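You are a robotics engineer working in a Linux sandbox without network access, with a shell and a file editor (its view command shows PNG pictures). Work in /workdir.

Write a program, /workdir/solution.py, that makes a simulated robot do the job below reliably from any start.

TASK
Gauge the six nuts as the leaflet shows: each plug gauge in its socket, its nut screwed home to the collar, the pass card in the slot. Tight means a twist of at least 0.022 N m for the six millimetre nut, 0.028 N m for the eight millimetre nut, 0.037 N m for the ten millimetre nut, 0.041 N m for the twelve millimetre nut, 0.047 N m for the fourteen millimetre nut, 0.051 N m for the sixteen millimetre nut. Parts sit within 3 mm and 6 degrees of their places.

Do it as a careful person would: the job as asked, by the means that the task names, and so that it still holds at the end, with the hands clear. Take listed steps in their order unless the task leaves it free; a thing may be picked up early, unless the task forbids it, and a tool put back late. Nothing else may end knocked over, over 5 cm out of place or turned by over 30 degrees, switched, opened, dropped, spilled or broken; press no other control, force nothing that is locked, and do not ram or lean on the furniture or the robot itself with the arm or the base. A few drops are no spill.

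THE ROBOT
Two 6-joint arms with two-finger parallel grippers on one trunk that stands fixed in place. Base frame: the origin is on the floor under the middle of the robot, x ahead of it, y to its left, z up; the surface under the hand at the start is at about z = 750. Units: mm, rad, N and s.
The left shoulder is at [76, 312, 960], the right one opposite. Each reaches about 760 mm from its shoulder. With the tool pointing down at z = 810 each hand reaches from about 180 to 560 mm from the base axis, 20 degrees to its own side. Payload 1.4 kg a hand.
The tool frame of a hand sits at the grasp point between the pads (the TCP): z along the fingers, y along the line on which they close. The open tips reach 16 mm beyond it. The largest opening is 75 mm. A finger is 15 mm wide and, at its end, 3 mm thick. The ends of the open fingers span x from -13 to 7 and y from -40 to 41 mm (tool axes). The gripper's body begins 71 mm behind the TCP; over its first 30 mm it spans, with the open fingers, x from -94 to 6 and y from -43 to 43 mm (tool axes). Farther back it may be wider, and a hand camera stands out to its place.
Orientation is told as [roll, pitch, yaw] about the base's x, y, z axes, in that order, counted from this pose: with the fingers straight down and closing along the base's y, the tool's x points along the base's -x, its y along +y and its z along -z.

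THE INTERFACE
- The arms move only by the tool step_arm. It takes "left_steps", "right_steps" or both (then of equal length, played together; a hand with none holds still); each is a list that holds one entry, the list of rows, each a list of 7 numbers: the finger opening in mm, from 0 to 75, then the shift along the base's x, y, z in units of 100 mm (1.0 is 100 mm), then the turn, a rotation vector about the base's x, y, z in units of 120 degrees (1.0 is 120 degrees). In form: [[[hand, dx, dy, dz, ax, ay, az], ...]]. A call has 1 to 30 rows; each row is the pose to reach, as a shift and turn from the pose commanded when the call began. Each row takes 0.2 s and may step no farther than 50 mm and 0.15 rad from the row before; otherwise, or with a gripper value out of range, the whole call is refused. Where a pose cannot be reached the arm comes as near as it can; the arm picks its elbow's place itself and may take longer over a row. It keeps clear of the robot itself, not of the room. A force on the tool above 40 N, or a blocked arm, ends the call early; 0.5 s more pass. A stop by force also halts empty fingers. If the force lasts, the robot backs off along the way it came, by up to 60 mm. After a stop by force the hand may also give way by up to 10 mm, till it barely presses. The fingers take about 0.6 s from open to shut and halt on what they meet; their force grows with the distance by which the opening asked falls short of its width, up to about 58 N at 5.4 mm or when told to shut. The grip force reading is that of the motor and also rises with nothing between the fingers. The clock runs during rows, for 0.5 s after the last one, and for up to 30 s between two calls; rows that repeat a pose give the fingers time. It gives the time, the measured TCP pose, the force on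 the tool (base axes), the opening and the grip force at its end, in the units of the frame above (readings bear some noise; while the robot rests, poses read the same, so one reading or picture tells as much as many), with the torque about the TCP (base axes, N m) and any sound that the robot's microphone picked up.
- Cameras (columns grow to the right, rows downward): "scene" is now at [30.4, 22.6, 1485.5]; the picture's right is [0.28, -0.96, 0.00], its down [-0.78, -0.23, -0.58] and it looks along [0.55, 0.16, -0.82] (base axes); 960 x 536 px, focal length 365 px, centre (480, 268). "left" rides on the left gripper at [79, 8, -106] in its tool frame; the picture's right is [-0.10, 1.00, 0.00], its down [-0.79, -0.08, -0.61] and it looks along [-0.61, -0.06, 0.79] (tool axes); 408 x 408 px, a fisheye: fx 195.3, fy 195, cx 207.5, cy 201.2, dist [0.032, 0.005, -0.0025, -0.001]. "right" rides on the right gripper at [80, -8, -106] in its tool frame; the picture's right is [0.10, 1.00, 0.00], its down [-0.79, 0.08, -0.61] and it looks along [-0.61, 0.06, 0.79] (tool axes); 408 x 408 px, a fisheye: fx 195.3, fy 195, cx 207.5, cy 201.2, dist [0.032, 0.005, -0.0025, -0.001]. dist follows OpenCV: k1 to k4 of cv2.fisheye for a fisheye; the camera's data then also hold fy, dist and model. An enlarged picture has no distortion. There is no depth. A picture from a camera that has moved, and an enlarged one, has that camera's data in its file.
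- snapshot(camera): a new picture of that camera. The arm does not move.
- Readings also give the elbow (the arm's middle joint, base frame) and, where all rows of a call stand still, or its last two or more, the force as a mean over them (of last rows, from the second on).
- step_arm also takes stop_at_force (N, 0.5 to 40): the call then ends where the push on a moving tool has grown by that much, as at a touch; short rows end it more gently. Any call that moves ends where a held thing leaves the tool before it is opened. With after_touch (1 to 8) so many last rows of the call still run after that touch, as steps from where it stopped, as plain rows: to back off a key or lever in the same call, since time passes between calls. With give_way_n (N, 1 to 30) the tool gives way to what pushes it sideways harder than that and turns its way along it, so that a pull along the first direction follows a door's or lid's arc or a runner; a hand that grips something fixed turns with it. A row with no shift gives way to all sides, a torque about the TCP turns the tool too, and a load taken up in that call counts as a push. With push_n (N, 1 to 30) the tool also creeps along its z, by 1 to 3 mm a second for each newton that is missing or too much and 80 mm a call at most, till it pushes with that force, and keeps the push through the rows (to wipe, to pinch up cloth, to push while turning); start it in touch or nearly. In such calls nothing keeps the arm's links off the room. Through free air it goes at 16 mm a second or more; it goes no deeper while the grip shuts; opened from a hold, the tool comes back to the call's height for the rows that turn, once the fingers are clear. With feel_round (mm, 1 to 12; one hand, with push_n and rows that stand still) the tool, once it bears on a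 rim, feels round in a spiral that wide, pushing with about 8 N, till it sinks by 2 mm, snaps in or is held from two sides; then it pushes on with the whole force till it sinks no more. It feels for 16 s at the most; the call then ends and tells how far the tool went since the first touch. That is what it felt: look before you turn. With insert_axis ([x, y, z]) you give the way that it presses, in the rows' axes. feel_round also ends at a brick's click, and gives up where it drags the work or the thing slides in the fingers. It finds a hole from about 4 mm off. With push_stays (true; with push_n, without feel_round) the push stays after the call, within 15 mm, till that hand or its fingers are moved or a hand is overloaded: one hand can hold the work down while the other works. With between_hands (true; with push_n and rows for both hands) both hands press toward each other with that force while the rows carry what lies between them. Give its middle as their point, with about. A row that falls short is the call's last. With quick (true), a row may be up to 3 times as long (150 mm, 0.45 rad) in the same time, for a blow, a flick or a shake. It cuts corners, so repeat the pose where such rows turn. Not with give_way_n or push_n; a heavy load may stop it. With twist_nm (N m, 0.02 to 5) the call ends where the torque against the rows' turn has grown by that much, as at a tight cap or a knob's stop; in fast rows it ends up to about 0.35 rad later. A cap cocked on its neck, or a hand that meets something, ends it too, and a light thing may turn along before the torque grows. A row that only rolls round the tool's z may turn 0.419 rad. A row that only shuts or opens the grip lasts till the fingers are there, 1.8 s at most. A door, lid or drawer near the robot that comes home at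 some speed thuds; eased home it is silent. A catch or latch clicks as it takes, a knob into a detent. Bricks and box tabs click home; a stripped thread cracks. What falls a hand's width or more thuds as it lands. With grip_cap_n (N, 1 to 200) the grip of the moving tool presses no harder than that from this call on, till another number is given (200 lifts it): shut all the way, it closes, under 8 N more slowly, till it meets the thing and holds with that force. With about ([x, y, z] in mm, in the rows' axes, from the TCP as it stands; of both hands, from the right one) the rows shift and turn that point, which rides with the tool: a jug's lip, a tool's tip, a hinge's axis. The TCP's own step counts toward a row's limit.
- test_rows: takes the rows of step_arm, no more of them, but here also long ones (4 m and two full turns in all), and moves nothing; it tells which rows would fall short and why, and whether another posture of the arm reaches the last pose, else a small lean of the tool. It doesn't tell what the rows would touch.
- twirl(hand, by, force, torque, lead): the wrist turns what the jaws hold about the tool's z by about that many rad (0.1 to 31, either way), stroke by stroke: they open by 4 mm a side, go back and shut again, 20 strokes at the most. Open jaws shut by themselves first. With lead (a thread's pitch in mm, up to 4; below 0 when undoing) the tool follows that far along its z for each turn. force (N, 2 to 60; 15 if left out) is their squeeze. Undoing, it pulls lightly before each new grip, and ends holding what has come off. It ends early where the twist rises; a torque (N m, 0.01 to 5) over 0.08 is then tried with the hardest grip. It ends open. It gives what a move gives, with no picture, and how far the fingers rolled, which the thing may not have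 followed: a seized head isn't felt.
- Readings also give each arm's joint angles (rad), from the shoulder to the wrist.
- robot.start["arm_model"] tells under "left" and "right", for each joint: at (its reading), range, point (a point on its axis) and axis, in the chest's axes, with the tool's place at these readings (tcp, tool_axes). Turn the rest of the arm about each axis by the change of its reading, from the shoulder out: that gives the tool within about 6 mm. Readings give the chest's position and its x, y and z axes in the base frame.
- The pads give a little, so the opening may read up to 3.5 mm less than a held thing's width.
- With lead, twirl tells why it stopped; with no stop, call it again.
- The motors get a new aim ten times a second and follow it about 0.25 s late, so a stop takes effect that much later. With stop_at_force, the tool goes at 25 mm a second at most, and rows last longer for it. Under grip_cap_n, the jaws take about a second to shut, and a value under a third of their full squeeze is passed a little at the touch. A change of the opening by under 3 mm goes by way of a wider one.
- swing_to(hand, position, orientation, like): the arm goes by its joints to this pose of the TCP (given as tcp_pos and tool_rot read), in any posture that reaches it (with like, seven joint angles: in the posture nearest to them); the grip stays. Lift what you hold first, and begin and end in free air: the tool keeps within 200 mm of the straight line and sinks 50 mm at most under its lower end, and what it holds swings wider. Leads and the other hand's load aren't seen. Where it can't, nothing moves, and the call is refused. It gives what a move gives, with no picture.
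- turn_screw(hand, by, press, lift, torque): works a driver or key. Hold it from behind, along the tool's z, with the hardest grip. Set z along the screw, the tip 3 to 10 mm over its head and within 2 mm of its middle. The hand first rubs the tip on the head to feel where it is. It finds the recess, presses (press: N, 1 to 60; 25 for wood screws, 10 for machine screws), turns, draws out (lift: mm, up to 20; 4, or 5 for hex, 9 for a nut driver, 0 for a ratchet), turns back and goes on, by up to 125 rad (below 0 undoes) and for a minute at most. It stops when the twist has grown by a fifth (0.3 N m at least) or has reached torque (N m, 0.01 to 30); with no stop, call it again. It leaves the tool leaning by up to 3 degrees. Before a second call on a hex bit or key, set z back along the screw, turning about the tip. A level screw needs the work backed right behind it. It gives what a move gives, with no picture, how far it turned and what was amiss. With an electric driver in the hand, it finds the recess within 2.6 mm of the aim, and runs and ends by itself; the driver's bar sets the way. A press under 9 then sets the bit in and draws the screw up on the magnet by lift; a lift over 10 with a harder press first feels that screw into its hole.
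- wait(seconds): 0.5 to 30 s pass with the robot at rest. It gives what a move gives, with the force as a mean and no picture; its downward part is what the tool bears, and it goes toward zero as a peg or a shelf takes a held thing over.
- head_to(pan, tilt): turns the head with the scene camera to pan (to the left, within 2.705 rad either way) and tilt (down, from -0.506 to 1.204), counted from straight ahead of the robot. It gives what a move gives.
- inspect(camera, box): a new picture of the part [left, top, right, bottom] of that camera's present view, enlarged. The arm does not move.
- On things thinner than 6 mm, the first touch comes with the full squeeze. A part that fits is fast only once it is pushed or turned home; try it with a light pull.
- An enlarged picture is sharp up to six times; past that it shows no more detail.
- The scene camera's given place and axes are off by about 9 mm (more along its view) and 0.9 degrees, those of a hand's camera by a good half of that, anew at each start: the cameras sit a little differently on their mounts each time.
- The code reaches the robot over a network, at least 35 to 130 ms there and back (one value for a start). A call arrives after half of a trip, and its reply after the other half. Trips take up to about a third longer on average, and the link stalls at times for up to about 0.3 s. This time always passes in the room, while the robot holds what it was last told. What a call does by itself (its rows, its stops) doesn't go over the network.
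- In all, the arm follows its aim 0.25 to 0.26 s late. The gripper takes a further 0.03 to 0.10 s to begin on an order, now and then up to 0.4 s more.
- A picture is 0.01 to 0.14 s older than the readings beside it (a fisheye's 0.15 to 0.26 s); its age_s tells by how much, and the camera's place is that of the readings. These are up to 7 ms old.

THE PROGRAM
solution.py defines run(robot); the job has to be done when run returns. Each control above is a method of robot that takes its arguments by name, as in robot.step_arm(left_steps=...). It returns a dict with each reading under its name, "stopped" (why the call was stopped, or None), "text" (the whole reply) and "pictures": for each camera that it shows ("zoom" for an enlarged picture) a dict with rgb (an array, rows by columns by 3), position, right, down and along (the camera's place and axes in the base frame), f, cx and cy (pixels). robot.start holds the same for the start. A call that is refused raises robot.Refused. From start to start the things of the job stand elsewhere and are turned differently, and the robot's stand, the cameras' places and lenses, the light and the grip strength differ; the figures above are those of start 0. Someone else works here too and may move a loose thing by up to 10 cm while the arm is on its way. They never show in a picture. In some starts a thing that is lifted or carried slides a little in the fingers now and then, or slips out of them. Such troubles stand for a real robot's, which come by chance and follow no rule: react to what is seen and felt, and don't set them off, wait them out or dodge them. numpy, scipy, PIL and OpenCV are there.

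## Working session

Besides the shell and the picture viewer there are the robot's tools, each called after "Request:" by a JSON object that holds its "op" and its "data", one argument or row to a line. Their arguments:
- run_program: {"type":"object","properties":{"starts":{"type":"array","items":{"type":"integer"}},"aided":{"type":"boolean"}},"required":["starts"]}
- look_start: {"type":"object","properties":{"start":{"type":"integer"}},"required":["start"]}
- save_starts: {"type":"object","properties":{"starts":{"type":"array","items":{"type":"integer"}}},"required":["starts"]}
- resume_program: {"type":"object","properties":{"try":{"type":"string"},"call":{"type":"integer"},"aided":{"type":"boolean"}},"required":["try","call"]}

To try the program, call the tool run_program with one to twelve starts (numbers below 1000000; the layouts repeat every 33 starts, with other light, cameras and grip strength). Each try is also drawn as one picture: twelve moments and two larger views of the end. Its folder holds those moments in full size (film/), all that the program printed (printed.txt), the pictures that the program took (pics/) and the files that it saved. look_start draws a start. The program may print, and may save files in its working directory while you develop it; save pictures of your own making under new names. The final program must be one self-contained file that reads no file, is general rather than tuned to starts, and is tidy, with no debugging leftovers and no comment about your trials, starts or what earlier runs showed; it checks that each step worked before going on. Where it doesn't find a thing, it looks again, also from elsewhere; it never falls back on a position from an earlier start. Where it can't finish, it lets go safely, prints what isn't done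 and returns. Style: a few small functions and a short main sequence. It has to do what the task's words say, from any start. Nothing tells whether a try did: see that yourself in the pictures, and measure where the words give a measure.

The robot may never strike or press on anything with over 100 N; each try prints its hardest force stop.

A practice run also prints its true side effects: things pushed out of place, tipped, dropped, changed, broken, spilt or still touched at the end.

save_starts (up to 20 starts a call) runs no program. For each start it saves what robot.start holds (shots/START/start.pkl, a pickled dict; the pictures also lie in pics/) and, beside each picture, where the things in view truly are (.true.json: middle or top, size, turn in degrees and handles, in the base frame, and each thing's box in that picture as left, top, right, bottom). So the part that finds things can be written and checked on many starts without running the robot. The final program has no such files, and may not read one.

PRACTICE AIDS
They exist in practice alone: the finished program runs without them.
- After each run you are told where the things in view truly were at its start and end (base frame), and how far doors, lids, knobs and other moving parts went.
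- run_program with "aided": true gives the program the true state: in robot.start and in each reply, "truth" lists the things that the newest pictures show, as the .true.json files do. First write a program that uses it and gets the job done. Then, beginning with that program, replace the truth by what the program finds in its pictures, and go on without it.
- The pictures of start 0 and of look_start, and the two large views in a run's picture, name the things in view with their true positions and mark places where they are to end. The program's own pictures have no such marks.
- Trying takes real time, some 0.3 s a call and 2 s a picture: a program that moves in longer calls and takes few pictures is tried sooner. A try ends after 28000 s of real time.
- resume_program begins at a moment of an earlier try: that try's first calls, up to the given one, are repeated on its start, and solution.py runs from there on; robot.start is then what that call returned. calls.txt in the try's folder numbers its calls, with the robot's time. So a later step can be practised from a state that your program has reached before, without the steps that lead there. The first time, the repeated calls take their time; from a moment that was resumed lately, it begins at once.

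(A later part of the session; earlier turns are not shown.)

Request:
{"op": "run_program", "data": {
  "starts": [329,321,332,333,334,335,336,337,338,339,340,341]
}}

```text
start 329: the program ran to its end; ended at 2652 s after 1676 calls; force stops 0; side effects: none; picture: runs/031_start329/film.png
truly, at the start (base frame, mm): white plug gauge middle [488.0, 233.0, 793.0], turned -80.0 degrees; yellow plug gauge middle [380.0, 213.0, 794.0], turned -80.0 degrees; red plug gauge middle [434.0, 223.0, 795.0], turned -80.0 degrees; green plug gauge middle [478.0, 288.0, 795.0], turned -80.0 degrees; blue plug gauge middle [370.0, 268.0, 796.0], turned -80.0 degrees; purple plug gauge middle [424.0, 278.0, 796.0], turned -80.0 degrees; green pass card middle [323.0, 231.0, 787.0], turned -80.0 degrees; six millimetre nut middle [416.0, -252.0, 762.0], turned -53.0 degrees; eight millimetre nut middle [406.0, -182.0, 765.0], turned 57.0 degrees; ten millimetre nut middle [443.0, -145.0, 768.0], turned 140.0 degrees; twelve millimetre nut middle [385.0, -210.0, 771.0], turned -53.0 degrees; fourteen millimetre nut middle [460.0, -219.0, 774.0], turned -53.0 degrees; sixteen millimetre nut middle [504.0, -186.0, 777.0], turned -53.0 degrees; wooden gauge holder middle [404.0, 246.0, 763.0], turned -80.0 degrees; first off tray middle [445.0, -198.0, 758.0], turned -53.0 degrees; leaflet middle [712.0, 79.0, 883.0], turned -89.0 degrees
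truly, at the end (base frame, mm): white plug gauge middle [466.0, 140.0, 795.0], turned -90.0 degrees; yellow plug gauge middle [466.0, 85.0, 795.0], turned -91.0 degrees; red plug gauge middle [466.0, 30.0, 796.0], turned -91.0 degrees; green plug gauge middle [526.0, 140.0, 796.0], turned -92.0 degrees; blue plug gauge middle [526.0, 86.0, 797.0], turned -90.0 degrees; purple plug gauge middle [526.0, 30.0, 797.0], turned -91.0 degrees; green pass card middle [496.0, -21.0, 788.0], turned -90.0 degrees; six millimetre nut middle [466.0, 140.0, 834.0], turned 15.0 degrees; eight millimetre nut middle [466.0, 85.0, 837.0], turned 119.0 degrees; ten millimetre nut middle [466.0, 30.0, 840.0], turned 179.0 degrees; twelve millimetre nut middle [526.0, 140.0, 843.0], turned 50.0 degrees; fourteen millimetre nut middle [526.0, 86.0, 846.0], turned 61.0 degrees; sixteen millimetre nut middle [526.0, 30.0, 849.0], turned 87.0 degrees; small open cardboard box middle [503.0, -493.0, 867.0], turned 90.0 degrees; wooden gauge holder middle [404.0, 246.0, 763.0], turned -80.0 degrees
Mishap: there is no room to move the M12 nut
Mishap: there is no room to move the M12 nut
All six nuts are gauged.

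start 321: the program ran to its end; ended at 2443 s after 1559 calls; force stops 0; side effects: none; picture: runs/031_start321/film.png
truly, at the start (base frame, mm): white plug gauge middle [485.0, 237.0, 793.0], turned -95.0 degrees; yellow plug gauge middle [375.0, 247.0, 794.0], turned -95.0 degrees; red plug gauge middle [430.0, 242.0, 795.0], turned -95.0 degrees; green plug gauge middle [490.0, 293.0, 795.0], turned -95.0 degrees; blue plug gauge middle [380.0, 303.0, 796.0], turned -95.0 degrees; purple plug gauge middle [435.0, 298.0, 796.0], turned -95.0 degrees; green pass card middle [326.0, 280.0, 787.0], turned -95.0 degrees; six millimetre nut middle [297.0, -151.0, 762.0], turned -95.0 degrees; eight millimetre nut middle [305.0, -117.0, 765.0], turned 171.0 degrees; ten millimetre nut middle [409.0, -151.0, 768.0], turned 86.0 degrees; twelve millimetre nut middle [353.0, -121.0, 771.0], turned 59.0 degrees; fourteen millimetre nut middle [350.0, -193.0, 774.0], turned -118.0 degrees; sixteen millimetre nut middle [399.0, -219.0, 777.0], turned -118.0 degrees; wooden gauge holder middle [408.0, 272.0, 763.0], turned -95.0 degrees; first off tray middle [363.0, -170.0, 758.0], turned -118.0 degrees; leaflet middle [614.0, -66.0, 883.0], turned -91.0 degrees
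truly, at the end (base frame, mm): white plug gauge middle [416.0, 140.0, 795.0], turned -91.0 degrees; yellow plug gauge middle [416.0, 85.0, 795.0], turned -90.0 degrees; red plug gauge middle [416.0, 30.0, 796.0], turned -93.0 degrees; green plug gauge middle [476.0, 140.0, 796.0], turned -151.0 degrees; blue plug gauge middle [476.0, 85.0, 797.0], turned -150.0 degrees; purple plug gauge middle [476.0, 30.0, 797.0], turned -150.0 degrees; green pass card middle [446.0, -22.0, 788.0], turned -90.0 degrees; six millimetre nut middle [416.0, 140.0, 834.0], turned -61.0 degrees; eight millimetre nut middle [416.0, 85.0, 837.0], turned -105.0 degrees; ten millimetre nut middle [416.0, 30.0, 840.0], turned 162.0 degrees; twelve millimetre nut middle [476.0, 140.0, 843.0], turned -115.0 degrees; fourteen millimetre nut middle [476.0, 85.0, 846.0], turned 31.0 degrees; sixteen millimetre nut middle [476.0, 30.0, 849.0], turned 44.0 degrees; small open cardboard box middle [453.0, -493.0, 867.0], turned 90.0 degrees; wooden gauge holder middle [407.0, 272.0, 763.0], turned -95.0 degrees; first off tray middle [363.0, -170.0, 758.0], turned -118.0 degrees
All six nuts are gauged.

start 332: the program ran to its end; ended at 925 s after 681 calls; force stops 0; side effects: none; picture: runs/031_start332/film.png
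truly, at the start (base frame, mm): white plug gauge middle [561.0, 125.0, 793.0], turned -87.0 degrees; yellow plug gauge middle [451.0, 119.0, 794.0], turned -87.0 degrees; red plug gauge middle [506.0, 122.0, 795.0], turned -87.0 degrees; green plug gauge middle [558.0, 181.0, 795.0], turned -87.0 degrees; blue plug gauge middle [448.0, 175.0, 796.0], turned -87.0 degrees; purple plug gauge middle [503.0, 178.0, 796.0], turned -87.0 degrees; green pass card middle [398.0, 144.0, 787.0], turned -87.0 degrees; six millimetre nut middle [317.0, -388.0, 762.0], turned 162.0 degrees; eight millimetre nut middle [392.0, -322.0, 765.0], turned 109.0 degrees; ten millimetre nut middle [442.0, -298.0, 768.0], turned 38.0 degrees; twelve millimetre nut middle [323.0, -339.0, 771.0], turned 149.0 degrees; fourteen millimetre nut middle [352.0, -378.0, 774.0], turned -95.0 degrees; sixteen millimetre nut middle [434.0, -343.0, 777.0], turned -77.0 degrees; first off tray middle [374.0, -330.0, 758.0], turned -77.0 degrees; wooden gauge holder middle [480.0, 148.0, 763.0], turned -87.0 degrees; leaflet middle [717.0, -179.0, 883.0], turned -90.0 degrees
truly, at the end (base frame, mm): white plug gauge middle [466.0, -10.0, 795.0], turned -90.0 degrees; yellow plug gauge middle [466.0, -65.0, 795.0], turned -90.0 degrees; red plug gauge middle [466.0, -120.0, 796.0], turned -90.0 degrees; green plug gauge middle [526.0, -10.0, 796.0], turned -91.0 degrees; blue plug gauge middle [526.0, -65.0, 797.0], turned -90.0 degrees; purple plug gauge middle [526.0, -120.0, 797.0], turned -30.0 degrees; green pass card middle [398.0, 144.0, 787.0], turned -87.0 degrees; six millimetre nut middle [303.0, -397.0, 763.0], turned 163.0 degrees; eight millimetre nut middle [392.0, -322.0, 765.0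], turned 109.0 degrees; ten millimetre nut middle [442.0, -298.0, 768.0], turned 38.0 degrees; twelve millimetre nut middle [526.0, -10.0, 843.0], turned -71.0 degrees; fourteen millimetre nut middle [322.0, -364.0, 764.0], turned -97.0 degrees; sixteen millimetre nut middle [434.0, -343.0, 777.0], turned -76.0 degrees; first off tray middle [374.0, -331.0, 758.0], turned -77.0 degrees; small open cardboard box middle [503.0, -643.0, 867.0], turned 90.0 degrees
Mishap: the right arm fell short (stopped in row 10 (right hand): the held thing left the tool; the commanded pose is now the measured one)
Mishap: the M14 nut is not where it was
Mishap: the M14 nut is not where it was
Mishap: the M14 nut is not where it was
Mishap: the M14 nut is not where it was
Stopped: gave up at the M14 nut
Not done: M14 nut, M16 nut, M6 nut, M8 nut, M10 nut, pass card

start 333: the program ran to its end; ended at 2615 s after 1646 calls; force stops 0; side effects: none; picture: runs/031_start333/film.png
truly, at the start (base frame, mm): white plug gauge middle [520.0, 124.0, 793.0], turned -77.0 degrees; yellow plug gauge middle [413.0, 99.0, 794.0], turned -77.0 degrees; red plug gauge middle [467.0, 111.0, 795.0], turned -77.0 degrees; green plug gauge middle [507.0, 179.0, 795.0], turned -77.0 degrees; blue plug gauge middle [400.0, 153.0, 796.0], turned -77.0 degrees; purple plug gauge middle [454.0, 166.0, 796.0], turned -77.0 degrees; green pass card middle [356.0, 114.0, 787.0], turned -77.0 degrees; six millimetre nut middle [318.0, -448.0, 762.0], turned -78.0 degrees; eight millimetre nut middle [361.0, -386.0, 765.0], turned -78.0 degrees; ten millimetre nut middle [432.0, -365.0, 768.0], turned -105.0 degrees; twelve millimetre nut middle [308.0, -397.0, 771.0], turned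 -78.0 degrees; fourteen millimetre nut middle [372.0, -437.0, 774.0], turned -78.0 degrees; sixteen millimetre nut middle [426.0, -425.0, 777.0], turned -78.0 degrees; first off tray middle [367.0, -411.0, 758.0], turned -78.0 degrees; leaflet middle [636.0, -216.0, 883.0], turned -91.0 degrees; wooden gauge holder middle [436.0, 133.0, 763.0], turned -77.0 degrees
truly, at the end (base frame, mm): white plug gauge middle [416.0, -60.0, 795.0], turned -90.0 degrees; yellow plug gauge middle [416.0, -115.0, 795.0], turned -91.0 degrees; red plug gauge middle [416.0, -170.0, 796.0], turned -90.0 degrees; green plug gauge middle [476.0, -60.0, 796.0], turned -90.0 degrees; blue plug gauge middle [476.0, -115.0, 797.0], turned -90.0 degrees; purple plug gauge middle [476.0, -169.0, 797.0], turned -30.0 degrees; green pass card middle [446.0, -222.0, 788.0], turned -90.0 degrees; six millimetre nut middle [416.0, -60.0, 834.0], turned -1.0 degrees; eight millimetre nut middle [416.0, -115.0, 837.0], turned 1.0 degrees; ten millimetre nut middle [416.0, -170.0, 840.0], turned -73.0 degrees; twelve millimetre nut middle [476.0, -60.0, 843.0], turned 51.0 degrees; fourteen millimetre nut middle [476.0, -115.0, 846.0], turned 89.0 degrees; sixteen millimetre nut middle [476.0, -169.0, 849.0], turned 74.0 degrees; first off tray middle [367.0, -411.0, 758.0], turned -78.0 degrees; small open cardboard box middle [453.0, -693.0, 867.0], turned 90.0 degrees
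Mishap: the M12 nut is not where it was
Mishap: the M12 nut is not where it was
All six nuts are gauged.

start 334: the program ran to its end; ended at 107 s after 70 calls; force stops 0; side effects: none; picture: runs/031_start334/film.png
truly, at the start (base frame, mm): white plug gauge middle [531.0, 137.0, 793.0], turned -91.0 degrees; yellow plug gauge middle [421.0, 139.0, 794.0], turned -91.0 degrees; red plug gauge middle [476.0, 138.0, 795.0], turned -91.0 degrees; green plug gauge middle [532.0, 193.0, 795.0], turned -91.0 degrees; blue plug gauge middle [422.0, 195.0, 796.0], turned -91.0 degrees; purple plug gauge middle [477.0, 194.0, 796.0], turned -91.0 degrees; green pass card middle [370.0, 168.0, 787.0], turned -91.0 degrees; six millimetre nut middle [312.0, -367.0, 762.0], turned -121.0 degrees; eight millimetre nut middle [396.0, -325.0, 765.0], turned -99.0 degrees; ten millimetre nut middle [450.0, -316.0, 768.0], turned -33.0 degrees; twelve millimetre nut middle [322.0, -333.0, 771.0], turned -13.0 degrees; fourteen millimetre nut middle [381.0, -364.0, 774.0], turned 6.0 degrees; sixteen millimetre nut middle [443.0, -385.0, 777.0], turned -99.0 degrees; first off tray middle [392.0, -351.0, 758.0], turned -99.0 degrees; wooden gauge holder middle [452.0, 167.0, 763.0], turned -91.0 degrees; leaflet middle [668.0, -125.0, 883.0], turned -96.0 degrees
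truly, at the end (base frame, mm): white plug gauge middle [531.0, 137.0, 793.0], turned -91.0 degrees; yellow plug gauge middle [421.0, 139.0, 794.0], turned -91.0 degrees; red plug gauge middle [476.0, 138.0, 795.0], turned -91.0 degrees; green plug gauge middle [532.0, 193.0, 795.0], turned -91.0 degrees; blue plug gauge middle [422.0, 195.0, 796.0], turned -91.0 degrees; purple plug gauge middle [490.0, 176.0, 800.0], turned -91.0 degrees; green pass card middle [370.0, 168.0, 787.0], turned -91.0 degrees; six millimetre nut middle [312.0, -367.0, 762.0], turned -121.0 degrees; eight millimetre nut middle [396.0, -325.0, 765.0], turned -99.0 degrees; ten millimetre nut middle [450.0, -316.0, 768.0], turned -33.0 degrees; twelve millimetre nut middle [322.0, -333.0, 771.0], turned -13.0 degrees; fourteen millimetre nut middle [381.0, -364.0, 774.0], turned 6.0 degrees; sixteen millimetre nut middle [443.0, -385.0, 777.0], turned -99.0 degrees; first off tray middle [392.0, -351.0, 758.0], turned -99.0 degrees; small open cardboard box middle [453.0, -643.0, 867.0], turned 90.0 degrees
Mishap: the left arm fell short (stopped in row 8 (left hand): the held thing left the tool; the commanded pose is now the measured one)
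Mishap: the M16 gauge was not found
Mishap: the M16 gauge was not found
Mishap: the M16 gauge was not found
Mishap: the M16 gauge was not found
Stopped: gave up at the M16 gauge
Not done: M16 gauge, M14 gauge, M12 gauge, M10 gauge, M8 gauge, M6 gauge, M12 nut, M14 nut, M16 nut, M6 nut, M8 nut, M10 nut, pass card

start 335: the program ran to its end; ended at 2591 s after 1647 calls; force stops 0; side effects: none; picture: runs/031_start335/film.png
truly, at the start (base frame, mm): white plug gauge middle [547.0, 146.0, 793.0], turned -67.0 degrees; yellow plug gauge middle [445.0, 103.0, 794.0], turned -67.0 degrees; red plug gauge middle [496.0, 124.0, 795.0], turned -67.0 degrees; green plug gauge middle [525.0, 197.0, 795.0], turned -67.0 degrees; blue plug gauge middle [424.0, 155.0, 796.0], turned -67.0 degrees; purple plug gauge middle [474.0, 176.0, 796.0], turned -67.0 degrees; green pass card middle [387.0, 109.0, 787.0], turned -67.0 degrees; six millimetre nut middle [455.0, -305.0, 762.0], turned -100.0 degrees; eight millimetre nut middle [503.0, -270.0, 765.0], turned -98.0 degrees; ten millimetre nut middle [533.0, -267.0, 768.0], turned -9.0 degrees; twelve millimetre nut middle [450.0, -250.0, 771.0], turned 27.0 degrees; fourteen millimetre nut middle [509.0, -314.0, 774.0], turned -100.0 degrees; sixteen millimetre nut middle [564.0, -324.0, 777.0], turned -100.0 degrees; small open cardboard box middle [553.0, -593.0, 867.0], turned 90.0 degrees; first off tray middle [514.0, -289.0, 758.0], turned -100.0 degrees; wooden gauge holder middle [462.0, 140.0, 763.0], turned -67.0 degrees
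truly, at the end (base frame, mm): white plug gauge middle [516.0, 40.0, 795.0], turned -90.0 degrees; yellow plug gauge middle [516.0, -15.0, 795.0], turned -93.0 degrees; red plug gauge middle [516.0, -70.0, 796.0], turned -90.0 degrees; green plug gauge middle [576.0, 40.0, 796.0], turned -91.0 degrees; blue plug gauge middle [576.0, -15.0, 797.0], turned -91.0 degrees; purple plug gauge middle [576.0, -70.0, 797.0], turned -31.0 degrees; green pass card middle [545.0, -122.0, 788.0], turned -90.0 degrees; six millimetre nut middle [516.0, 40.0, 834.0], turned -60.0 degrees; eight millimetre nut middle [516.0, -15.0, 837.0], turned -62.0 degrees; ten millimetre nut middle [516.0, -70.0, 840.0], turned 61.0 degrees; twelve millimetre nut middle [576.0, 40.0, 843.0], turned 109.0 degrees; fourteen millimetre nut middle [576.0, -15.0, 846.0], turned 90.0 degrees; sixteen millimetre nut middle [576.0, -70.0, 849.0], turned 89.0 degrees; small open cardboard box middle [553.0, -593.0, 867.0], turned 90.0 degrees; first off tray middle [514.0, -289.0, 758.0], turned -100.0 degrees
All six nuts are gauged.

start 336: the program ran to its end; ended at 2551 s after 1622 calls; force stops 0; side effects: none; picture: runs/031_start336/film.png
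truly, at the start (base frame, mm): white plug gauge middle [551.0, 44.0, 793.0], turned -101.0 degrees; yellow plug gauge middle [443.0, 65.0, 794.0], turned -101.0 degrees; red plug gauge middle [497.0, 54.0, 795.0], turned -101.0 degrees; green plug gauge middle [562.0, 99.0, 795.0], turned -101.0 degrees; blue plug gauge middle [454.0, 120.0, 796.0], turned -101.0 degrees; purple plug gauge middle [508.0, 109.0, 796.0], turned -101.0 degrees; green pass card middle [397.0, 102.0, 787.0], turned -101.0 degrees; six millimetre nut middle [439.0, -411.0, 762.0], turned 105.0 degrees; eight millimetre nut middle [519.0, -382.0, 765.0], turned -126.0 degrees; ten millimetre nut middle [563.0, -415.0, 768.0], turned -126.0 degrees; twelve millimetre nut middle [446.0, -359.0, 771.0], turned -61.0 degrees; fourteen millimetre nut middle [488.0, -424.0, 774.0], turned -126.0 degrees; sixteen millimetre nut middle [532.0, -457.0, 777.0], turned -126.0 degrees; first off tray middle [503.0, -403.0, 758.0], turned -126.0 degrees; small open cardboard box middle [553.0, -693.0, 867.0], turned 90.0 degrees; wooden gauge holder middle [478.0, 87.0, 763.0], turned -101.0 degrees
truly, at the end (base frame, mm): white plug gauge middle [516.0, -60.0, 795.0], turned -91.0 degrees; yellow plug gauge middle [516.0, -115.0, 795.0], turned -89.0 degrees; red plug gauge middle [516.0, -170.0, 796.0], turned -89.0 degrees; green plug gauge middle [576.0, -60.0, 796.0], turned -91.0 degrees; blue plug gauge middle [576.0, -115.0, 797.0], turned -150.0 degrees; purple plug gauge middle [576.0, -170.0, 797.0], turned -151.0 degrees; green pass card middle [546.0, -222.0, 788.0], turned -90.0 degrees; six millimetre nut middle [516.0, -60.0, 834.0], turned 119.0 degrees; eight millimetre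 nut middle [516.0, -115.0, 837.0], turned -74.0 degrees; ten millimetre nut middle [516.0, -170.0, 840.0], turned -74.0 degrees; twelve millimetre nut middle [576.0, -60.0, 843.0], turned 50.0 degrees; fourteen millimetre nut middle [576.0, -115.0, 846.0], turned 15.0 degrees; sixteen millimetre nut middle [576.0, -170.0, 849.0], turned 15.0 degrees; first off tray middle [503.0, -403.0, 758.0], turned -126.0 degrees; small open cardboard box middle [553.0, -693.0, 867.0], turned 90.0 degrees
All six nuts are gauged.

start 337: the program ran to its end; ended at 2530 s after 1601 calls; force stops 0; side effects: none; picture: runs/031_start337/film.png
truly, at the start (base frame, mm): white plug gauge middle [478.0, 129.0, 793.0], turned -87.0 degrees; yellow plug gauge middle [369.0, 123.0, 794.0], turned -87.0 degrees; red plug gauge middle [424.0, 126.0, 795.0], turned -87.0 degrees; green plug gauge middle [476.0, 185.0, 795.0], turned -87.0 degrees; blue plug gauge middle [366.0, 179.0, 796.0], turned -87.0 degrees; purple plug gauge middle [421.0, 182.0, 796.0], turned -87.0 degrees; green pass card middle [315.0, 149.0, 787.0], turned -87.0 degrees; six millimetre nut middle [375.0, -290.0, 762.0], turned 27.0 degrees; eight millimetre nut middle [479.0, -262.0, 765.0], turned -92.0 degrees; ten millimetre nut middle [511.0, -256.0, 768.0], turned -95.0 degrees; twelve millimetre nut middle [415.0, -232.0, 771.0], turned -69.0 degrees; fourteen millimetre nut middle [413.0, -290.0, 774.0], turned -94.0 degrees; sixteen millimetre nut middle [506.0, -308.0, 777.0], turned -95.0 degrees; small open cardboard box middle [503.0, -593.0, 867.0], turned 90.0 degrees; first off tray middle [454.0, -278.0, 758.0], turned -95.0 degrees; wooden gauge holder middle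 [397.0, 153.0, 763.0], turned -87.0 degrees
truly, at the end (base frame, mm): white plug gauge middle [466.0, 40.0, 795.0], turned -92.0 degrees; yellow plug gauge middle [466.0, -15.0, 795.0], turned -91.0 degrees; red plug gauge middle [466.0, -70.0, 796.0], turned -92.0 degrees; green plug gauge middle [526.0, 40.0, 796.0], turned -91.0 degrees; blue plug gauge middle [526.0, -15.0, 797.0], turned -90.0 degrees; purple plug gauge middle [526.0, -69.0, 797.0], turned -89.0 degrees; green pass card middle [496.0, -122.0, 788.0], turned -90.0 degrees; six millimetre nut middle [466.0, 40.0, 834.0], turned 75.0 degrees; eight millimetre nut middle [466.0, -15.0, 837.0], turned -62.0 degrees; ten millimetre nut middle [466.0, -70.0, 840.0], turned -63.0 degrees; twelve millimetre nut middle [526.0, 40.0, 843.0], turned 50.0 degrees; fourteen millimetre nut middle [526.0, -15.0, 846.0], turned 31.0 degrees; sixteen millimetre nut middle [526.0, -69.0, 849.0], turned 91.0 degrees; small open cardboard box middle [503.0, -593.0, 867.0], turned 90.0 degrees; first off tray middle [454.0, -278.0, 758.0], turned -95.0 degrees
All six nuts are gauged.

start 338: the program ran to its end; ended at 2474 s after 1567 calls; force stops 0; side effects: none; picture: runs/031_start338/film.png
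truly, at the start (base frame, mm): white plug gauge middle [541.0, 129.0, 793.0], turned -74.0 degrees; yellow plug gauge middle [436.0, 98.0, 794.0], turned -74.0 degrees; red plug gauge middle [488.0, 114.0, 795.0], turned -74.0 degrees; green plug gauge middle [526.0, 183.0, 795.0], turned -74.0 degrees; blue plug gauge middle [420.0, 152.0, 796.0], turned -74.0 degrees; purple plug gauge middle [473.0, 167.0, 796.0], turned -74.0 degrees; green pass card middle [378.0, 111.0, 787.0], turned -74.0 degrees; six millimetre nut middle [424.0, -338.0, 762.0], turned -22.0 degrees; eight millimetre nut middle [463.0, -311.0, 765.0], turned -179.0 degrees; ten millimetre nut middle [527.0, -313.0, 768.0], turned -81.0 degrees; twelve millimetre nut middle [431.0, -309.0, 771.0], turned -99.0 degrees; fourteen millimetre nut middle [422.0, -374.0, 774.0], turned -102.0 degrees; sixteen millimetre nut middle [545.0, -379.0, 777.0], turned -134.0 degrees; small open cardboard box middle [553.0, -643.0, 867.0], turned 90.0 degrees; first off tray middle [481.0, -343.0, 758.0], turned -99.0 degrees; wooden gauge holder middle [457.0, 134.0, 763.0], turned -74.0 degrees
truly, at the end (base frame, mm): white plug gauge middle [516.0, -10.0, 795.0], turned -91.0 degrees; yellow plug gauge middle [516.0, -65.0, 795.0], turned -91.0 degrees; red plug gauge middle [516.0, -120.0, 796.0], turned -91.0 degrees; green plug gauge middle [576.0, -10.0, 796.0], turned -92.0 degrees; blue plug gauge middle [576.0, -65.0, 797.0], turned -90.0 degrees; purple plug gauge middle [576.0, -120.0, 797.0], turned -31.0 degrees; green pass card middle [546.0, -172.0, 788.0], turned -90.0 degrees; six millimetre nut middle [516.0, -10.0, 834.0], turned 58.0 degrees; eight millimetre nut middle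 [516.0, -65.0, 837.0], turned -123.0 degrees; ten millimetre nut middle [516.0, -120.0, 840.0], turned 44.0 degrees; twelve millimetre nut middle [576.0, -10.0, 843.0], turned -13.0 degrees; fourteen millimetre nut middle [576.0, -65.0, 846.0], turned 150.0 degrees; sixteen millimetre nut middle [576.0, -120.0, 849.0], turned 13.0 degrees; first off tray middle [481.0, -343.0, 758.0], turned -99.0 degrees; small open cardboard box middle [553.0, -643.0, 867.0], turned 90.0 degrees
All six nuts are gauged.

start 339: the program ran to its end; ended at 1185 s after 786 calls; force stops 0; side effects: none; picture: runs/031_start339/film.png
truly, at the start (base frame, mm): white plug gauge middle [594.0, 161.0, 793.0], turned -120.0 degrees; yellow plug gauge middle [499.0, 216.0, 794.0], turned -120.0 degrees; red plug gauge middle [547.0, 188.0, 795.0], turned -120.0 degrees; green plug gauge middle [622.0, 209.0, 795.0], turned -120.0 degrees; blue plug gauge middle [527.0, 265.0, 796.0], turned -120.0 degrees; purple plug gauge middle [575.0, 237.0, 796.0], turned -120.0 degrees; green pass card middle [468.0, 267.0, 787.0], turned -120.0 degrees; six millimetre nut middle [420.0, -235.0, 762.0], turned -100.0 degrees; eight millimetre nut middle [483.0, -193.0, 765.0], turned -100.0 degrees; ten millimetre nut middle [537.0, -203.0, 768.0], turned -100.0 degrees; twelve millimetre nut middle [416.0, -181.0, 771.0], turned 129.0 degrees; fourteen millimetre nut middle [474.0, -244.0, 774.0], turned -100.0 degrees; sixteen millimetre nut middle [544.0, -249.0, 777.0], turned 18.0 degrees; small open cardboard box middle [553.0, -543.0, 867.0], turned 90.0 degrees; first off tray middle [478.0, -219.0, 758.0], turned -100.0 degrees; wooden gauge holder middle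 [539.0, 225.0, 763.0], turned -120.0 degrees
truly, at the end (base frame, mm): white plug gauge middle [516.0, 90.0, 795.0], turned -150.0 degrees; yellow plug gauge middle [516.0, 35.0, 795.0], turned -150.0 degrees; red plug gauge middle [516.0, -20.0, 796.0], turned -150.0 degrees; green plug gauge middle [576.0, 90.0, 796.0], turned -151.0 degrees; blue plug gauge middle [576.0, 35.0, 797.0], turned -151.0 degrees; purple plug gauge middle [576.0, -20.0, 797.0], turned 149.0 degrees; green pass card middle [468.0, 267.0, 787.0], turned -120.0 degrees; six millimetre nut middle [421.0, -235.0, 762.0], turned -100.0 degrees; eight millimetre nut middle [484.0, -194.0, 765.0], turned -100.0 degrees; ten millimetre nut middle [538.0, -203.0, 768.0], turned -100.0 degrees; twelve millimetre nut middle [576.0, 90.0, 843.0], turned -130.0 degrees; fourteen millimetre nut middle [576.0, 35.0, 846.0], turned 90.0 degrees; sixteen millimetre nut middle [530.0, -244.0, 765.0], turned 107.0 degrees; small open cardboard box middle [553.0, -543.0, 867.0], turned 90.0 degrees
Mishap: the right arm fell short (stopped in row 9 (right hand): the held thing left the tool; the commanded pose is now the measured one)
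Mishap: there is no room to move the M16 nut
Mishap: there is no room to move the M16 nut
Mishap: there is no room to move the M16 nut
Mishap: there is no room to move the M16 nut
Stopped: gave up at the M16 nut
Not done: M16 nut, M6 nut, M8 nut, M10 nut, pass card

start 340: the program ran to its end; ended at 2397 s after 1539 calls; force stops 0; side effects: none; picture: runs/031_start340/film.png
truly, at the start (base frame, mm): white plug gauge middle [513.0, 31.0, 793.0], turned -104.0 degrees; yellow plug gauge middle [406.0, 58.0, 794.0], turned -104.0 degrees; red plug gauge middle [460.0, 44.0, 795.0], turned -104.0 degrees; green plug gauge middle [527.0, 85.0, 795.0], turned -104.0 degrees; blue plug gauge middle [420.0, 112.0, 796.0], turned -104.0 degrees; purple plug gauge middle [474.0, 99.0, 796.0], turned -104.0 degrees; green pass card middle [363.0, 98.0, 787.0], turned -104.0 degrees; eight millimetre nut middle [561.0, -353.0, 765.0], turned 166.0 degrees; ten millimetre nut middle [589.0, -368.0, 768.0], turned -100.0 degrees; twelve millimetre nut middle [486.0, -365.0, 771.0], turned -86.0 degrees; fourteen millimetre nut middle [530.0, -395.0, 774.0], turned 72.0 degrees; sixteen millimetre nut middle [579.0, -419.0, 777.0], turned -100.0 degrees; small open cardboard box middle [553.0, -693.0, 867.0], turned 90.0 degrees; first off tray middle [530.0, -383.0, 758.0], turned -100.0 degrees; wooden gauge holder middle [442.0, 78.0, 763.0], turned -104.0 degrees
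truly, at the end (base frame, mm): white plug gauge middle [516.0, -60.0, 795.0], turned -91.0 degrees; yellow plug gauge middle [516.0, -115.0, 795.0], turned -151.0 degrees; red plug gauge middle [516.0, -170.0, 796.0], turned -91.0 degrees; green plug gauge middle [576.0, -60.0, 796.0], turned 150.0 degrees; blue plug gauge middle [576.0, -115.0, 797.0], turned -151.0 degrees; purple plug gauge middle [576.0, -170.0, 797.0], turned -91.0 degrees; green pass card middle [546.0, -222.0, 788.0], turned -90.0 degrees; six millimetre nut middle [516.0, -60.0, 834.0], turned 179.0 degrees; eight millimetre nut middle [516.0, -115.0, 837.0], turned -136.0 degrees; ten millimetre nut middle [516.0, -170.0, 840.0], turned -75.0 degrees; twelve millimetre nut middle [576.0, -60.0, 843.0], turned 50.0 degrees; fourteen millimetre nut middle [576.0, -115.0, 846.0], turned -165.0 degrees; sixteen millimetre nut middle [576.0, -170.0, 849.0], turned 74.0 degrees; first off tray middle [530.0, -383.0, 758.0], turned -100.0 degrees; small open cardboard box middle [553.0, -693.0, 867.0], turned 90.0 degrees
All six nuts are gauged.

start 341: the program ran to its end; ended at 2514 s after 1566 calls; force stops 0; side effects: none; picture: runs/031_start341/film.png
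truly, at the start (base frame, mm): white plug gauge middle [495.0, 130.0, 793.0], turned -101.0 degrees; yellow plug gauge middle [387.0, 151.0, 794.0], turned -101.0 degrees; red plug gauge middle [441.0, 140.0, 795.0], turned -101.0 degrees; green plug gauge middle [506.0, 185.0, 795.0], turned -101.0 degrees; blue plug gauge middle [398.0, 206.0, 796.0], turned -101.0 degrees; purple plug gauge middle [452.0, 195.0, 796.0], turned -101.0 degrees; green pass card middle [341.0, 188.0, 787.0], turned -101.0 degrees; six millimetre nut middle [442.0, -440.0, 762.0], turned 52.0 degrees; eight millimetre nut middle [460.0, -338.0, 765.0], turned 116.0 degrees; ten millimetre nut middle [514.0, -317.0, 768.0], turned -55.0 degrees; twelve millimetre nut middle [427.0, -390.0, 771.0], turned 128.0 degrees; fourteen millimetre nut middle [499.0, -391.0, 774.0], turned -55.0 degrees; sixteen millimetre nut middle [544.0, -359.0, 777.0], turned -55.0 degrees; small open cardboard box middle [503.0, -643.0, 867.0], turned 90.0 degrees; first off tray middle [484.0, -369.0, 758.0], turned -55.0 degrees; wooden gauge holder middle [422.0, 172.0, 763.0], turned -101.0 degrees
truly, at the end (base frame, mm): white plug gauge middle [466.0, -10.0, 795.0], turned -90.0 degrees; yellow plug gauge middle [466.0, -65.0, 795.0], turned -89.0 degrees; red plug gauge middle [466.0, -120.0, 796.0], turned -90.0 degrees; green plug gauge middle [526.0, -10.0, 796.0], turned -91.0 degrees; blue plug gauge middle [526.0, -65.0, 797.0], turned -90.0 degrees; purple plug gauge middle [526.0, -120.0, 797.0], turned -151.0 degrees; green pass card middle [496.0, -172.0, 788.0], turned -90.0 degrees; six millimetre nut middle [466.0, -10.0, 834.0], turned 120.0 degrees; eight millimetre nut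 middle [466.0, -65.0, 837.0], turned -121.0 degrees; ten millimetre nut middle [466.0, -120.0, 840.0], turned 0.0 degrees; twelve millimetre nut middle [526.0, -10.0, 843.0], turned -130.0 degrees; fourteen millimetre nut middle [526.0, -65.0, 846.0], turned 90.0 degrees; sixteen millimetre nut middle [526.0, -120.0, 849.0], turned 74.0 degrees; small open cardboard box middle [503.0, -643.0, 867.0], turned 90.0 degrees; first off tray middle [484.0, -369.0, 758.0], turned -55.0 degrees
All six nuts are gauged.
```

```bash
cd /workdir/runs; cp ../solution.py /tmp/w/solution_031.py; for s in 332 334 339; do echo $s; ls 031_start$s/pics | grep png | sort -n | tail -42 | tr '\n' ' ' | sed 's/.png//g'; echo; grep head_to 031_start$s/calls.txt | tr '\n' ';'; echo; done; grep -l "left the tool\|slipped" */printed.txt | while read f; do echo "$f: $(grep -h 'left the tool\|slipped' $f | cut -c1-90 | head -2 | tr '\n' '|')"; done
```

```text
332
457_zoom 462_zoom 463_zoom 467_zoom 468_zoom 498_zoom 499_zoom 528_zoom 529_zoom 552_zoom 553_zoom 566_zoom 567_zoom 574_zoom 575_zoom 581_zoom 582_zoom 593_zoom 594_zoom 598_zoom 599_zoom 614_scene 615_zoom 616_zoom 617_zoom 636_zoom 637_zoom 644_scene 645_zoom 646_zoom 656_zoom 657_zoom 664_scene 665_zoom 666_zoom 704_zoom 705_zoom 711_scene 712_zoom 713_zoom 726_zoom 727_zoom 
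9 12.3 s head_to;562 796.2 s head_to;592 831.6 s head_to;612 866.1 s head_to;659 891.5 s head_to;
334
000_left 000_right 000_scene 004_zoom 009_zoom 011_scene 012_zoom 013_zoom 014_zoom 019_zoom 020_zoom 027_zoom 028_zoom 035_zoom 036_zoom 039_zoom 040_zoom 058_scene 059_zoom 060_zoom 061_zoom 062_zoom 065_scene 066_zoom 067_zoom 068_zoom 069_zoom 072_scene 073_zoom 074_zoom 075_zoom 076_zoom 079_scene 080_zoom 081_zoom 082_zoom 083_zoom 
9 12.4 s head_to;47 81.7 s head_to;53 89.0 s head_to;59 96.0 s head_to;65 103.0 s head_to;
339
663_zoom 666_zoom 667_zoom 672_zoom 673_zoom 701_zoom 702_zoom 731_zoom 732_zoom 749_zoom 750_zoom 771_zoom 772_zoom 779_zoom 780_zoom 790_zoom 791_zoom 801_zoom 802_zoom 806_zoom 807_zoom 821_scene 822_zoom 823_zoom 824_zoom 825_zoom 826_zoom 827_zoom 828_zoom 830_scene 831_zoom 832_zoom 834_scene 835_zoom 836_zoom 837_zoom 838_zoom 839_zoom 840_zoom 842_scene 843_zoom 844_zoom 
9 10.4 s head_to;762 1151.5 s head_to;771 1163.3 s head_to;775 1170.0 s head_to;783 1182.7 s head_to;
017_start138/printed.txt: 563 Trying again: the right arm fell short (stopped in row 10 (right hand): the held thing|
017_start139/printed.txt: 343 Trying again: the left arm fell short (stopped in row 8 (left hand): the held thing le|541 Trying again: the right arm fell short (stopped in row 10 (right hand): the held thing|
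018_start108/printed.txt: M14 gauge lift 5 the M14 gauge has slipped out [842] true [528.0, 265.0, 796.0] yaw -121.0|
020_start170/printed.txt: 97 Mishap: the M14 gauge has slipped out|
028_start302/printed.txt: Mishap: the right arm fell short (stopped in row 10 (right hand): the held thing left the |
028_start303/printed.txt: Mishap: the right arm fell short (stopped in row 3 (right hand): the held thing left the t|
028_start305/printed.txt: Mishap: the right arm fell short (stopped in row 8 (right hand): the held thing left the t|
030_start325/printed.txt: Mishap: the right arm fell short (stopped in row 3 (right hand): the held thing left the t|
031_start332/printed.txt: Mishap: the right arm fell short (stopped in row 10 (right hand): the held thing left the |
031_start334/printed.txt: Mishap: the left arm fell short (stopped in row 8 (left hand): the held thing left the too|
031_start339/printed.txt: Mishap: the right arm fell short (stopped in row 9 (right hand): the held thing left the t|
```

```bash
cd /workdir; ls; ls dev; wc -l dev/*.py; ls runs | tail -15; cmp solution.py dev/core.py && echo same
```

```text
dev
pics
runs
shots
solution.py
start0
__pycache__
arm0.py
build.sh
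core.py
dev.py
dims.pkl
dims.py
dims2.py
ed.py
fing0.py
fing1.py
fix0.py
fix6.pkl
fix6.py
fric0.py
fric1.py
g.pkl
hooks.py
kin0.py
kin1.py
kin2.py
mont.py
ortho0.py
p1_geom.py
p2_models.py
p3_vision.py
p4_survey.py
p5_arm.py
p6_plan.py
p7_work.py
p8_nuts.py
p9_main.py
pack.py
t_cal.py
t_card.py
t_lay.py
t_mc.py
t_pic.py
t_plan.py
t_rest.py
t_sur.py
t_wide.py
tools.py
util.py
vis0.py
vm.py
    83 dev/arm0.py
  1445 dev/core.py
    43 dev/dev.py
    22 dev/dims.py
    48 dev/dims2.py
    11 dev/ed.py
    34 dev/fing0.py
    78 dev/fing1.py
    37 dev/fix0.py
    24 dev/fix6.py
    19 dev/fric0.py
    13 dev/fric1.py
   110 dev/hooks.py
    23 dev/kin0.py
    47 dev/kin1.py
    23 dev/kin2.py
    16 dev/mont.py
    13 dev/ortho0.py
    75 dev/p1_geom.py
   140 dev/p2_models.py
   150 dev/p3_vision.py
   223 dev/p4_survey.py
   210 dev/p5_arm.py
   109 dev/p6_plan.py
   284 dev/p7_work.py
   125 dev/p8_nuts.py
   129 dev/p9_main.py
    14 dev/pack.py
    32 dev/t_cal.py
    18 dev/t_card.py
     6 dev/t_lay.py
    24 dev/t_mc.py
     5 dev/t_pic.py
    23 dev/t_plan.py
    12 dev/t_rest.py
    18 dev/t_sur.py
    12 dev/t_wide.py
    27 dev/tools.py
    16 dev/util.py
   106 dev/vis0.py
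    10 dev/vm.py
  3857 total
030_start330
030_start331
030_start344
031_start321
031_start329
031_start332
031_start333
031_start334
031_start335
031_start336
031_start337
031_start338
031_start339
031_start340
031_start341
same
```

```bash
cd /workdir/dev; cat p1_geom.py p2_models.py
```

```text
"""First off thread check: six plug gauges into their sockets, six nuts home to the collars, the pass card in its slot.

The head camera finds the things by fitting their known shapes to edges. Each hand's camera does the same close up,
which shows how far the soft arm truly is from its readings, and whether a step has worked.
"""
from contextlib import suppress
from itertools import product

import cv2
import numpy as np
from numpy.linalg import inv, norm
from scipy.spatial import ConvexHull
from scipy.spatial.transform import Rotation

DEG = np.pi / 180
RANDOM = np.random.default_rng(0)


# ---------------------------------------------------------------- poses (4 x 4, mm)

def pose(shift=(0, 0, 0), turn=(0, 0, 0)):
    T = np.eye(4)
    T[:3, :3] = cv2.Rodrigues(np.array(turn, float))[0]
    T[:3, 3] = shift
    return T


def nudge(x):
    return pose(x[:3], x[3:6])


def as_vector(T):
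    return np.r_[T[:3, 3], Rotation.from_matrix(T[:3, :3]).as_rotvec()]


def apart(a, b, lever=100):
    """The distance between two poses, with their turn counted at the end of a lever."""
    return norm(as_vector(inv(a) @ b) * np.repeat((1, lever), 3))


def apply(T, points):
    return np.asarray(points) @ T[:3, :3].T + T[:3, 3]


def unit(v):
    return v / np.maximum(norm(v, axis=-1, keepdims=True), 1e-9)


def up(height):
    return pose((0, 0, height))


def spin(angle):
    return pose(turn=(0, 0, angle))


def heading_of(T):
    return np.arctan2(T[1, 0], T[0, 0])


def wrap(angle, period=2 * np.pi):
    return (angle + period / 2) % period - period / 2


def solve(misfit, start, spread, tolerance, rounds=3):
    """Robust least squares; the unknowns are expected within `spread` of zero."""
    x = np.array(start, float)
    for _ in range(rounds):
        r = misfit(x)
        J = np.stack([(misfit(x + 1e-4 * e) - r) / 1e-4 for e in np.eye(len(x))], 1)
        weighted = J.T / (1 + (r / tolerance) ** 2)
        x -= np.linalg.solve(weighted @ J + np.diag(spread ** -2.0), weighted @ r + x / spread ** 2)
    return x


# ---------------------------------------------------------------- shapes of the things

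TABLE = 750.0
SIZES = (6, 8, 10, 12, 14, 16)
PITCH = dict(zip(SIZES, (1.0, 1.25, 1.5, 1.75, 2.0, 2.0)))
NUT_FLATS = dict(zip(SIZES, (10, 13, 17, 19, 22, 24)))
SOCKETS = dict(zip(SIZES, [(u, v) for v in (-22, 38) for u in (-80, -25, 30)]))
SLOT = (82.2, 8)
HOLES = dict(zip(SIZES, ((28, 80), (28, -30), (28, 25), (-28, 80), (-28, -30), (-28, 25))))
CARD_HOLE = (0, -82)
FIXTURE_TOP, SOCKET_FLOOR, HOLDER_TOP, HOLE_FLOOR, TRAY_FLOOR = 32.0, 7.0, 26.0, 6.0, 3.0
HEX_LENGTH, COLLAR_TOP = 60.0, 68.0


class Body:
    """Edges (point, direction, radius of rounding) to look for, and convex solids that hide and block."""
    pivot = 0  # the height about which it tilts

    def __init__(self, name, edges, solids, width=0, ways=6, skin=.15, size=0):
        self.name, self.size, self.edges = name, size, np.vstack(edges)
        self.pose = self.origin = None
        self.skin = skin  # edges that lie no deeper than this in its own solids are in sight
        self.width, self.ways = width, ways  # across the faces to grip, and how many such faces there are
        self.planes = [np.unique(ConvexHull(s).equations.round(4), axis=0) for s in solids]
        self.corners = np.vstack(solids)
        self.length = self.corners[:, 2].max()

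    def outline(self, eye):
        point, along, radius = self.edges[:, :3], self.edges[:, 3:6], self.edges[:, 6:]
        bulge = radius * unit(np.cross(along, apply(inv(self.pose), eye) - point))
        sharp = bulge[:, 2] > -2.5  # the underside of a rounded rim fades into its shadow
        return (point + bulge)[sharp], along[sharp]


def ngon(radius, z, count=12, at=(0, 0)):
    angle = np.arange(count) * 2 * np.pi / count
    return np.c_[at[0] + radius * np.cos(angle), at[1] + radius * np.sin(angle), np.full(count, z)]


def hexagon(flats, z, at=(0, 0)):
    return ngon(flats / 3 ** .5, z, 6, at)


def rectangle(width, length, z, at=(0, 0)):
    return np.array([(at[0] + u * width / 2, at[1] + v * length / 2, z)
                     for u, v in ((-1, -1), (1, -1), (1, 1), (-1, 1))])


def lines(starts, ends, count, trim=.15, radius=0):
    starts, ends = np.array(starts, float), np.array(ends, float)
    share = np.linspace(trim, 1 - trim, count)[:, None, None]
    points = (starts + share * (ends - starts)).reshape(-1, 3)
    return np.c_[points, np.tile(unit(ends - starts), (count, 1)), np.full(len(points), radius)]


def loop(corners, count, trim=.15, radius=0):
    return lines(corners, np.roll(corners, -1, 0), count, trim, radius)


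def circle(radius, z, count=20, at=(0, 0)):
    points = ngon(radius, z, count, at)
    return np.c_[points, unit(np.cross((0, 0, 1), points - (*at, z))), np.zeros(count)]


def barrel(radius, low, high, count):
    return np.vstack([lines([(0, 0, low)], [(0, 0, high)], count, .2, r) for r in (radius, -radius)])


def prism(base, height):
    return np.vstack([base, base + (0, 0, height)])


def make_fixture():
    z = FIXTURE_TOP
    edges = [loop(rectangle(219.2, 129.2, z), 30, .03), loop(rectangle(38, 7.5, z, SLOT), 4, .25)]
    for size, (u, v) in SOCKETS.items():
        edges += [loop(hexagon(size + 8.45, z, (u, v)), 3, .25), loop(rectangle(30, 13, z, (u, v - 23.9)), 5)]
    return Body("fixture", edges, [prism(rectangle(220, 130, 0), z)])


def make_holder():
    z = HOLDER_TOP
    edges = [loop(rectangle(109.4, 219.4, z), 40, .03)]
    edges += [circle((size + 5) / 3 ** .5 + 1.5, z, 16, at) for size, at in HOLES.items()]
    return Body("holder", edges, [prism(rectangle(110, 220, 0), z)])


def make_tray():
    rim = 7.5
    centres = rectangle(106.4, 166.4, 9.6)
    arcs = [centre + np.roll(ngon(13, 0, 16), 8 - 4 * k, 0)[:5] for k, centre in enumerate(centres)]
    edges = [lines(arc[:-1], arc[1:], 2, .25, rim) for arc in arcs]
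    edges.append(lines([arc[-1] for arc in arcs], [arc[0] for arc in arcs[1:] + arcs[:1]], 40, .02, rim))
    rings = np.array([rectangle(width, width + 60, z) for width, z in ((104, 3), (124, 16), (145, 16), (145, 3))])
    walls = [rings[:, [k - 1, k]].reshape(-1, 3) for k in range(4)]
    return Body("tray", edges, [prism(rectangle(120, 180, 0), TRAY_FLOOR), *walls], skin=20)


def gauge_length(size):
    return COLLAR_TOP + 2 + 5 * PITCH[size]


def make_gauge(size):
    flats, top = size + 5, gauge_length(size)
    hexed, collar, wide, thread = HEX_LENGTH, COLLAR_TOP, size / 2 + 1.7, size / 2 - .23
    tip = .48 * PITCH[size]
    edges = [lines(hexagon(flats, 0), hexagon(flats, hexed), 14, .05), loop(hexagon(flats, .5), 4, .25),
             barrel(wide, hexed, collar, 5), barrel(thread, collar, top - tip, 4),
             circle(wide, hexed), circle(wide, collar), circle(thread - tip, top)]
    solids = [prism(hexagon(flats, 0), hexed), prism(ngon(wide, hexed), collar - hexed),
              np.vstack([ngon(thread, collar), ngon(thread, top - tip), ngon(thread - tip, top)])]
    return Body(f"M{size} gauge", edges, solids, flats, size=size)


def make_nut(size):
    flats, length = NUT_FLATS[size], 3 * size
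    cut = .06 * flats
    face = flats / 2 - .23
    edges = [lines(hexagon(flats, cut), hexagon(flats, length - cut), 12, .08),
             circle(face, 0, 30), circle(face, length, 30), circle(size * .51, length, 24)]
    solid = np.vstack([ngon(face, 0), hexagon(flats, cut), hexagon(flats, length - cut), ngon(face, length)])
    return Body(f"M{size} nut", edges, [solid], flats, size=size)


def make_card():
    foot, top = rectangle(34, 4, 0), rectangle(34, 4, 62)
    return Body("pass card", [lines(foot, top, 14, .05), loop(foot, 8), loop(top, 8)], [np.vstack([foot, top])], 4, 2)


def make_finger(side):
    """One finger in the tool's frame, with the hand shut."""
    flip = (1, side, 1)
    starts = np.array([(-2.8, .1, 17.6), (-17, 0, 2.8), (5.9, 3.7, 10), (6.2, 7.5, -11.9), (5, .2, 16.2)]) * flip
    ends = np.array([(-17, 0, 2.8), (-52.8, 2.4, -37.2), (6.2, 7.5, -11.9), (6.8, 25.2, -55.7), (5, 3, 17.4)]) * flip
    edges = [lines([a], [b], count, .1) for a, b, count in zip(starts, ends, (5, 14, 10, 12, 4))]
    tip, waist, root = (np.array([(x, y, z) for x in (back, 6.5) for y in (0, thick)]) * flip
                        for back, thick, z in ((-1, 3, 16), (-29, 7.5, -12), (-83, 31, -71)))
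    return Body("finger", edges, [np.vstack([tip, waist]), np.vstack([waist, root])], skin=20)
```

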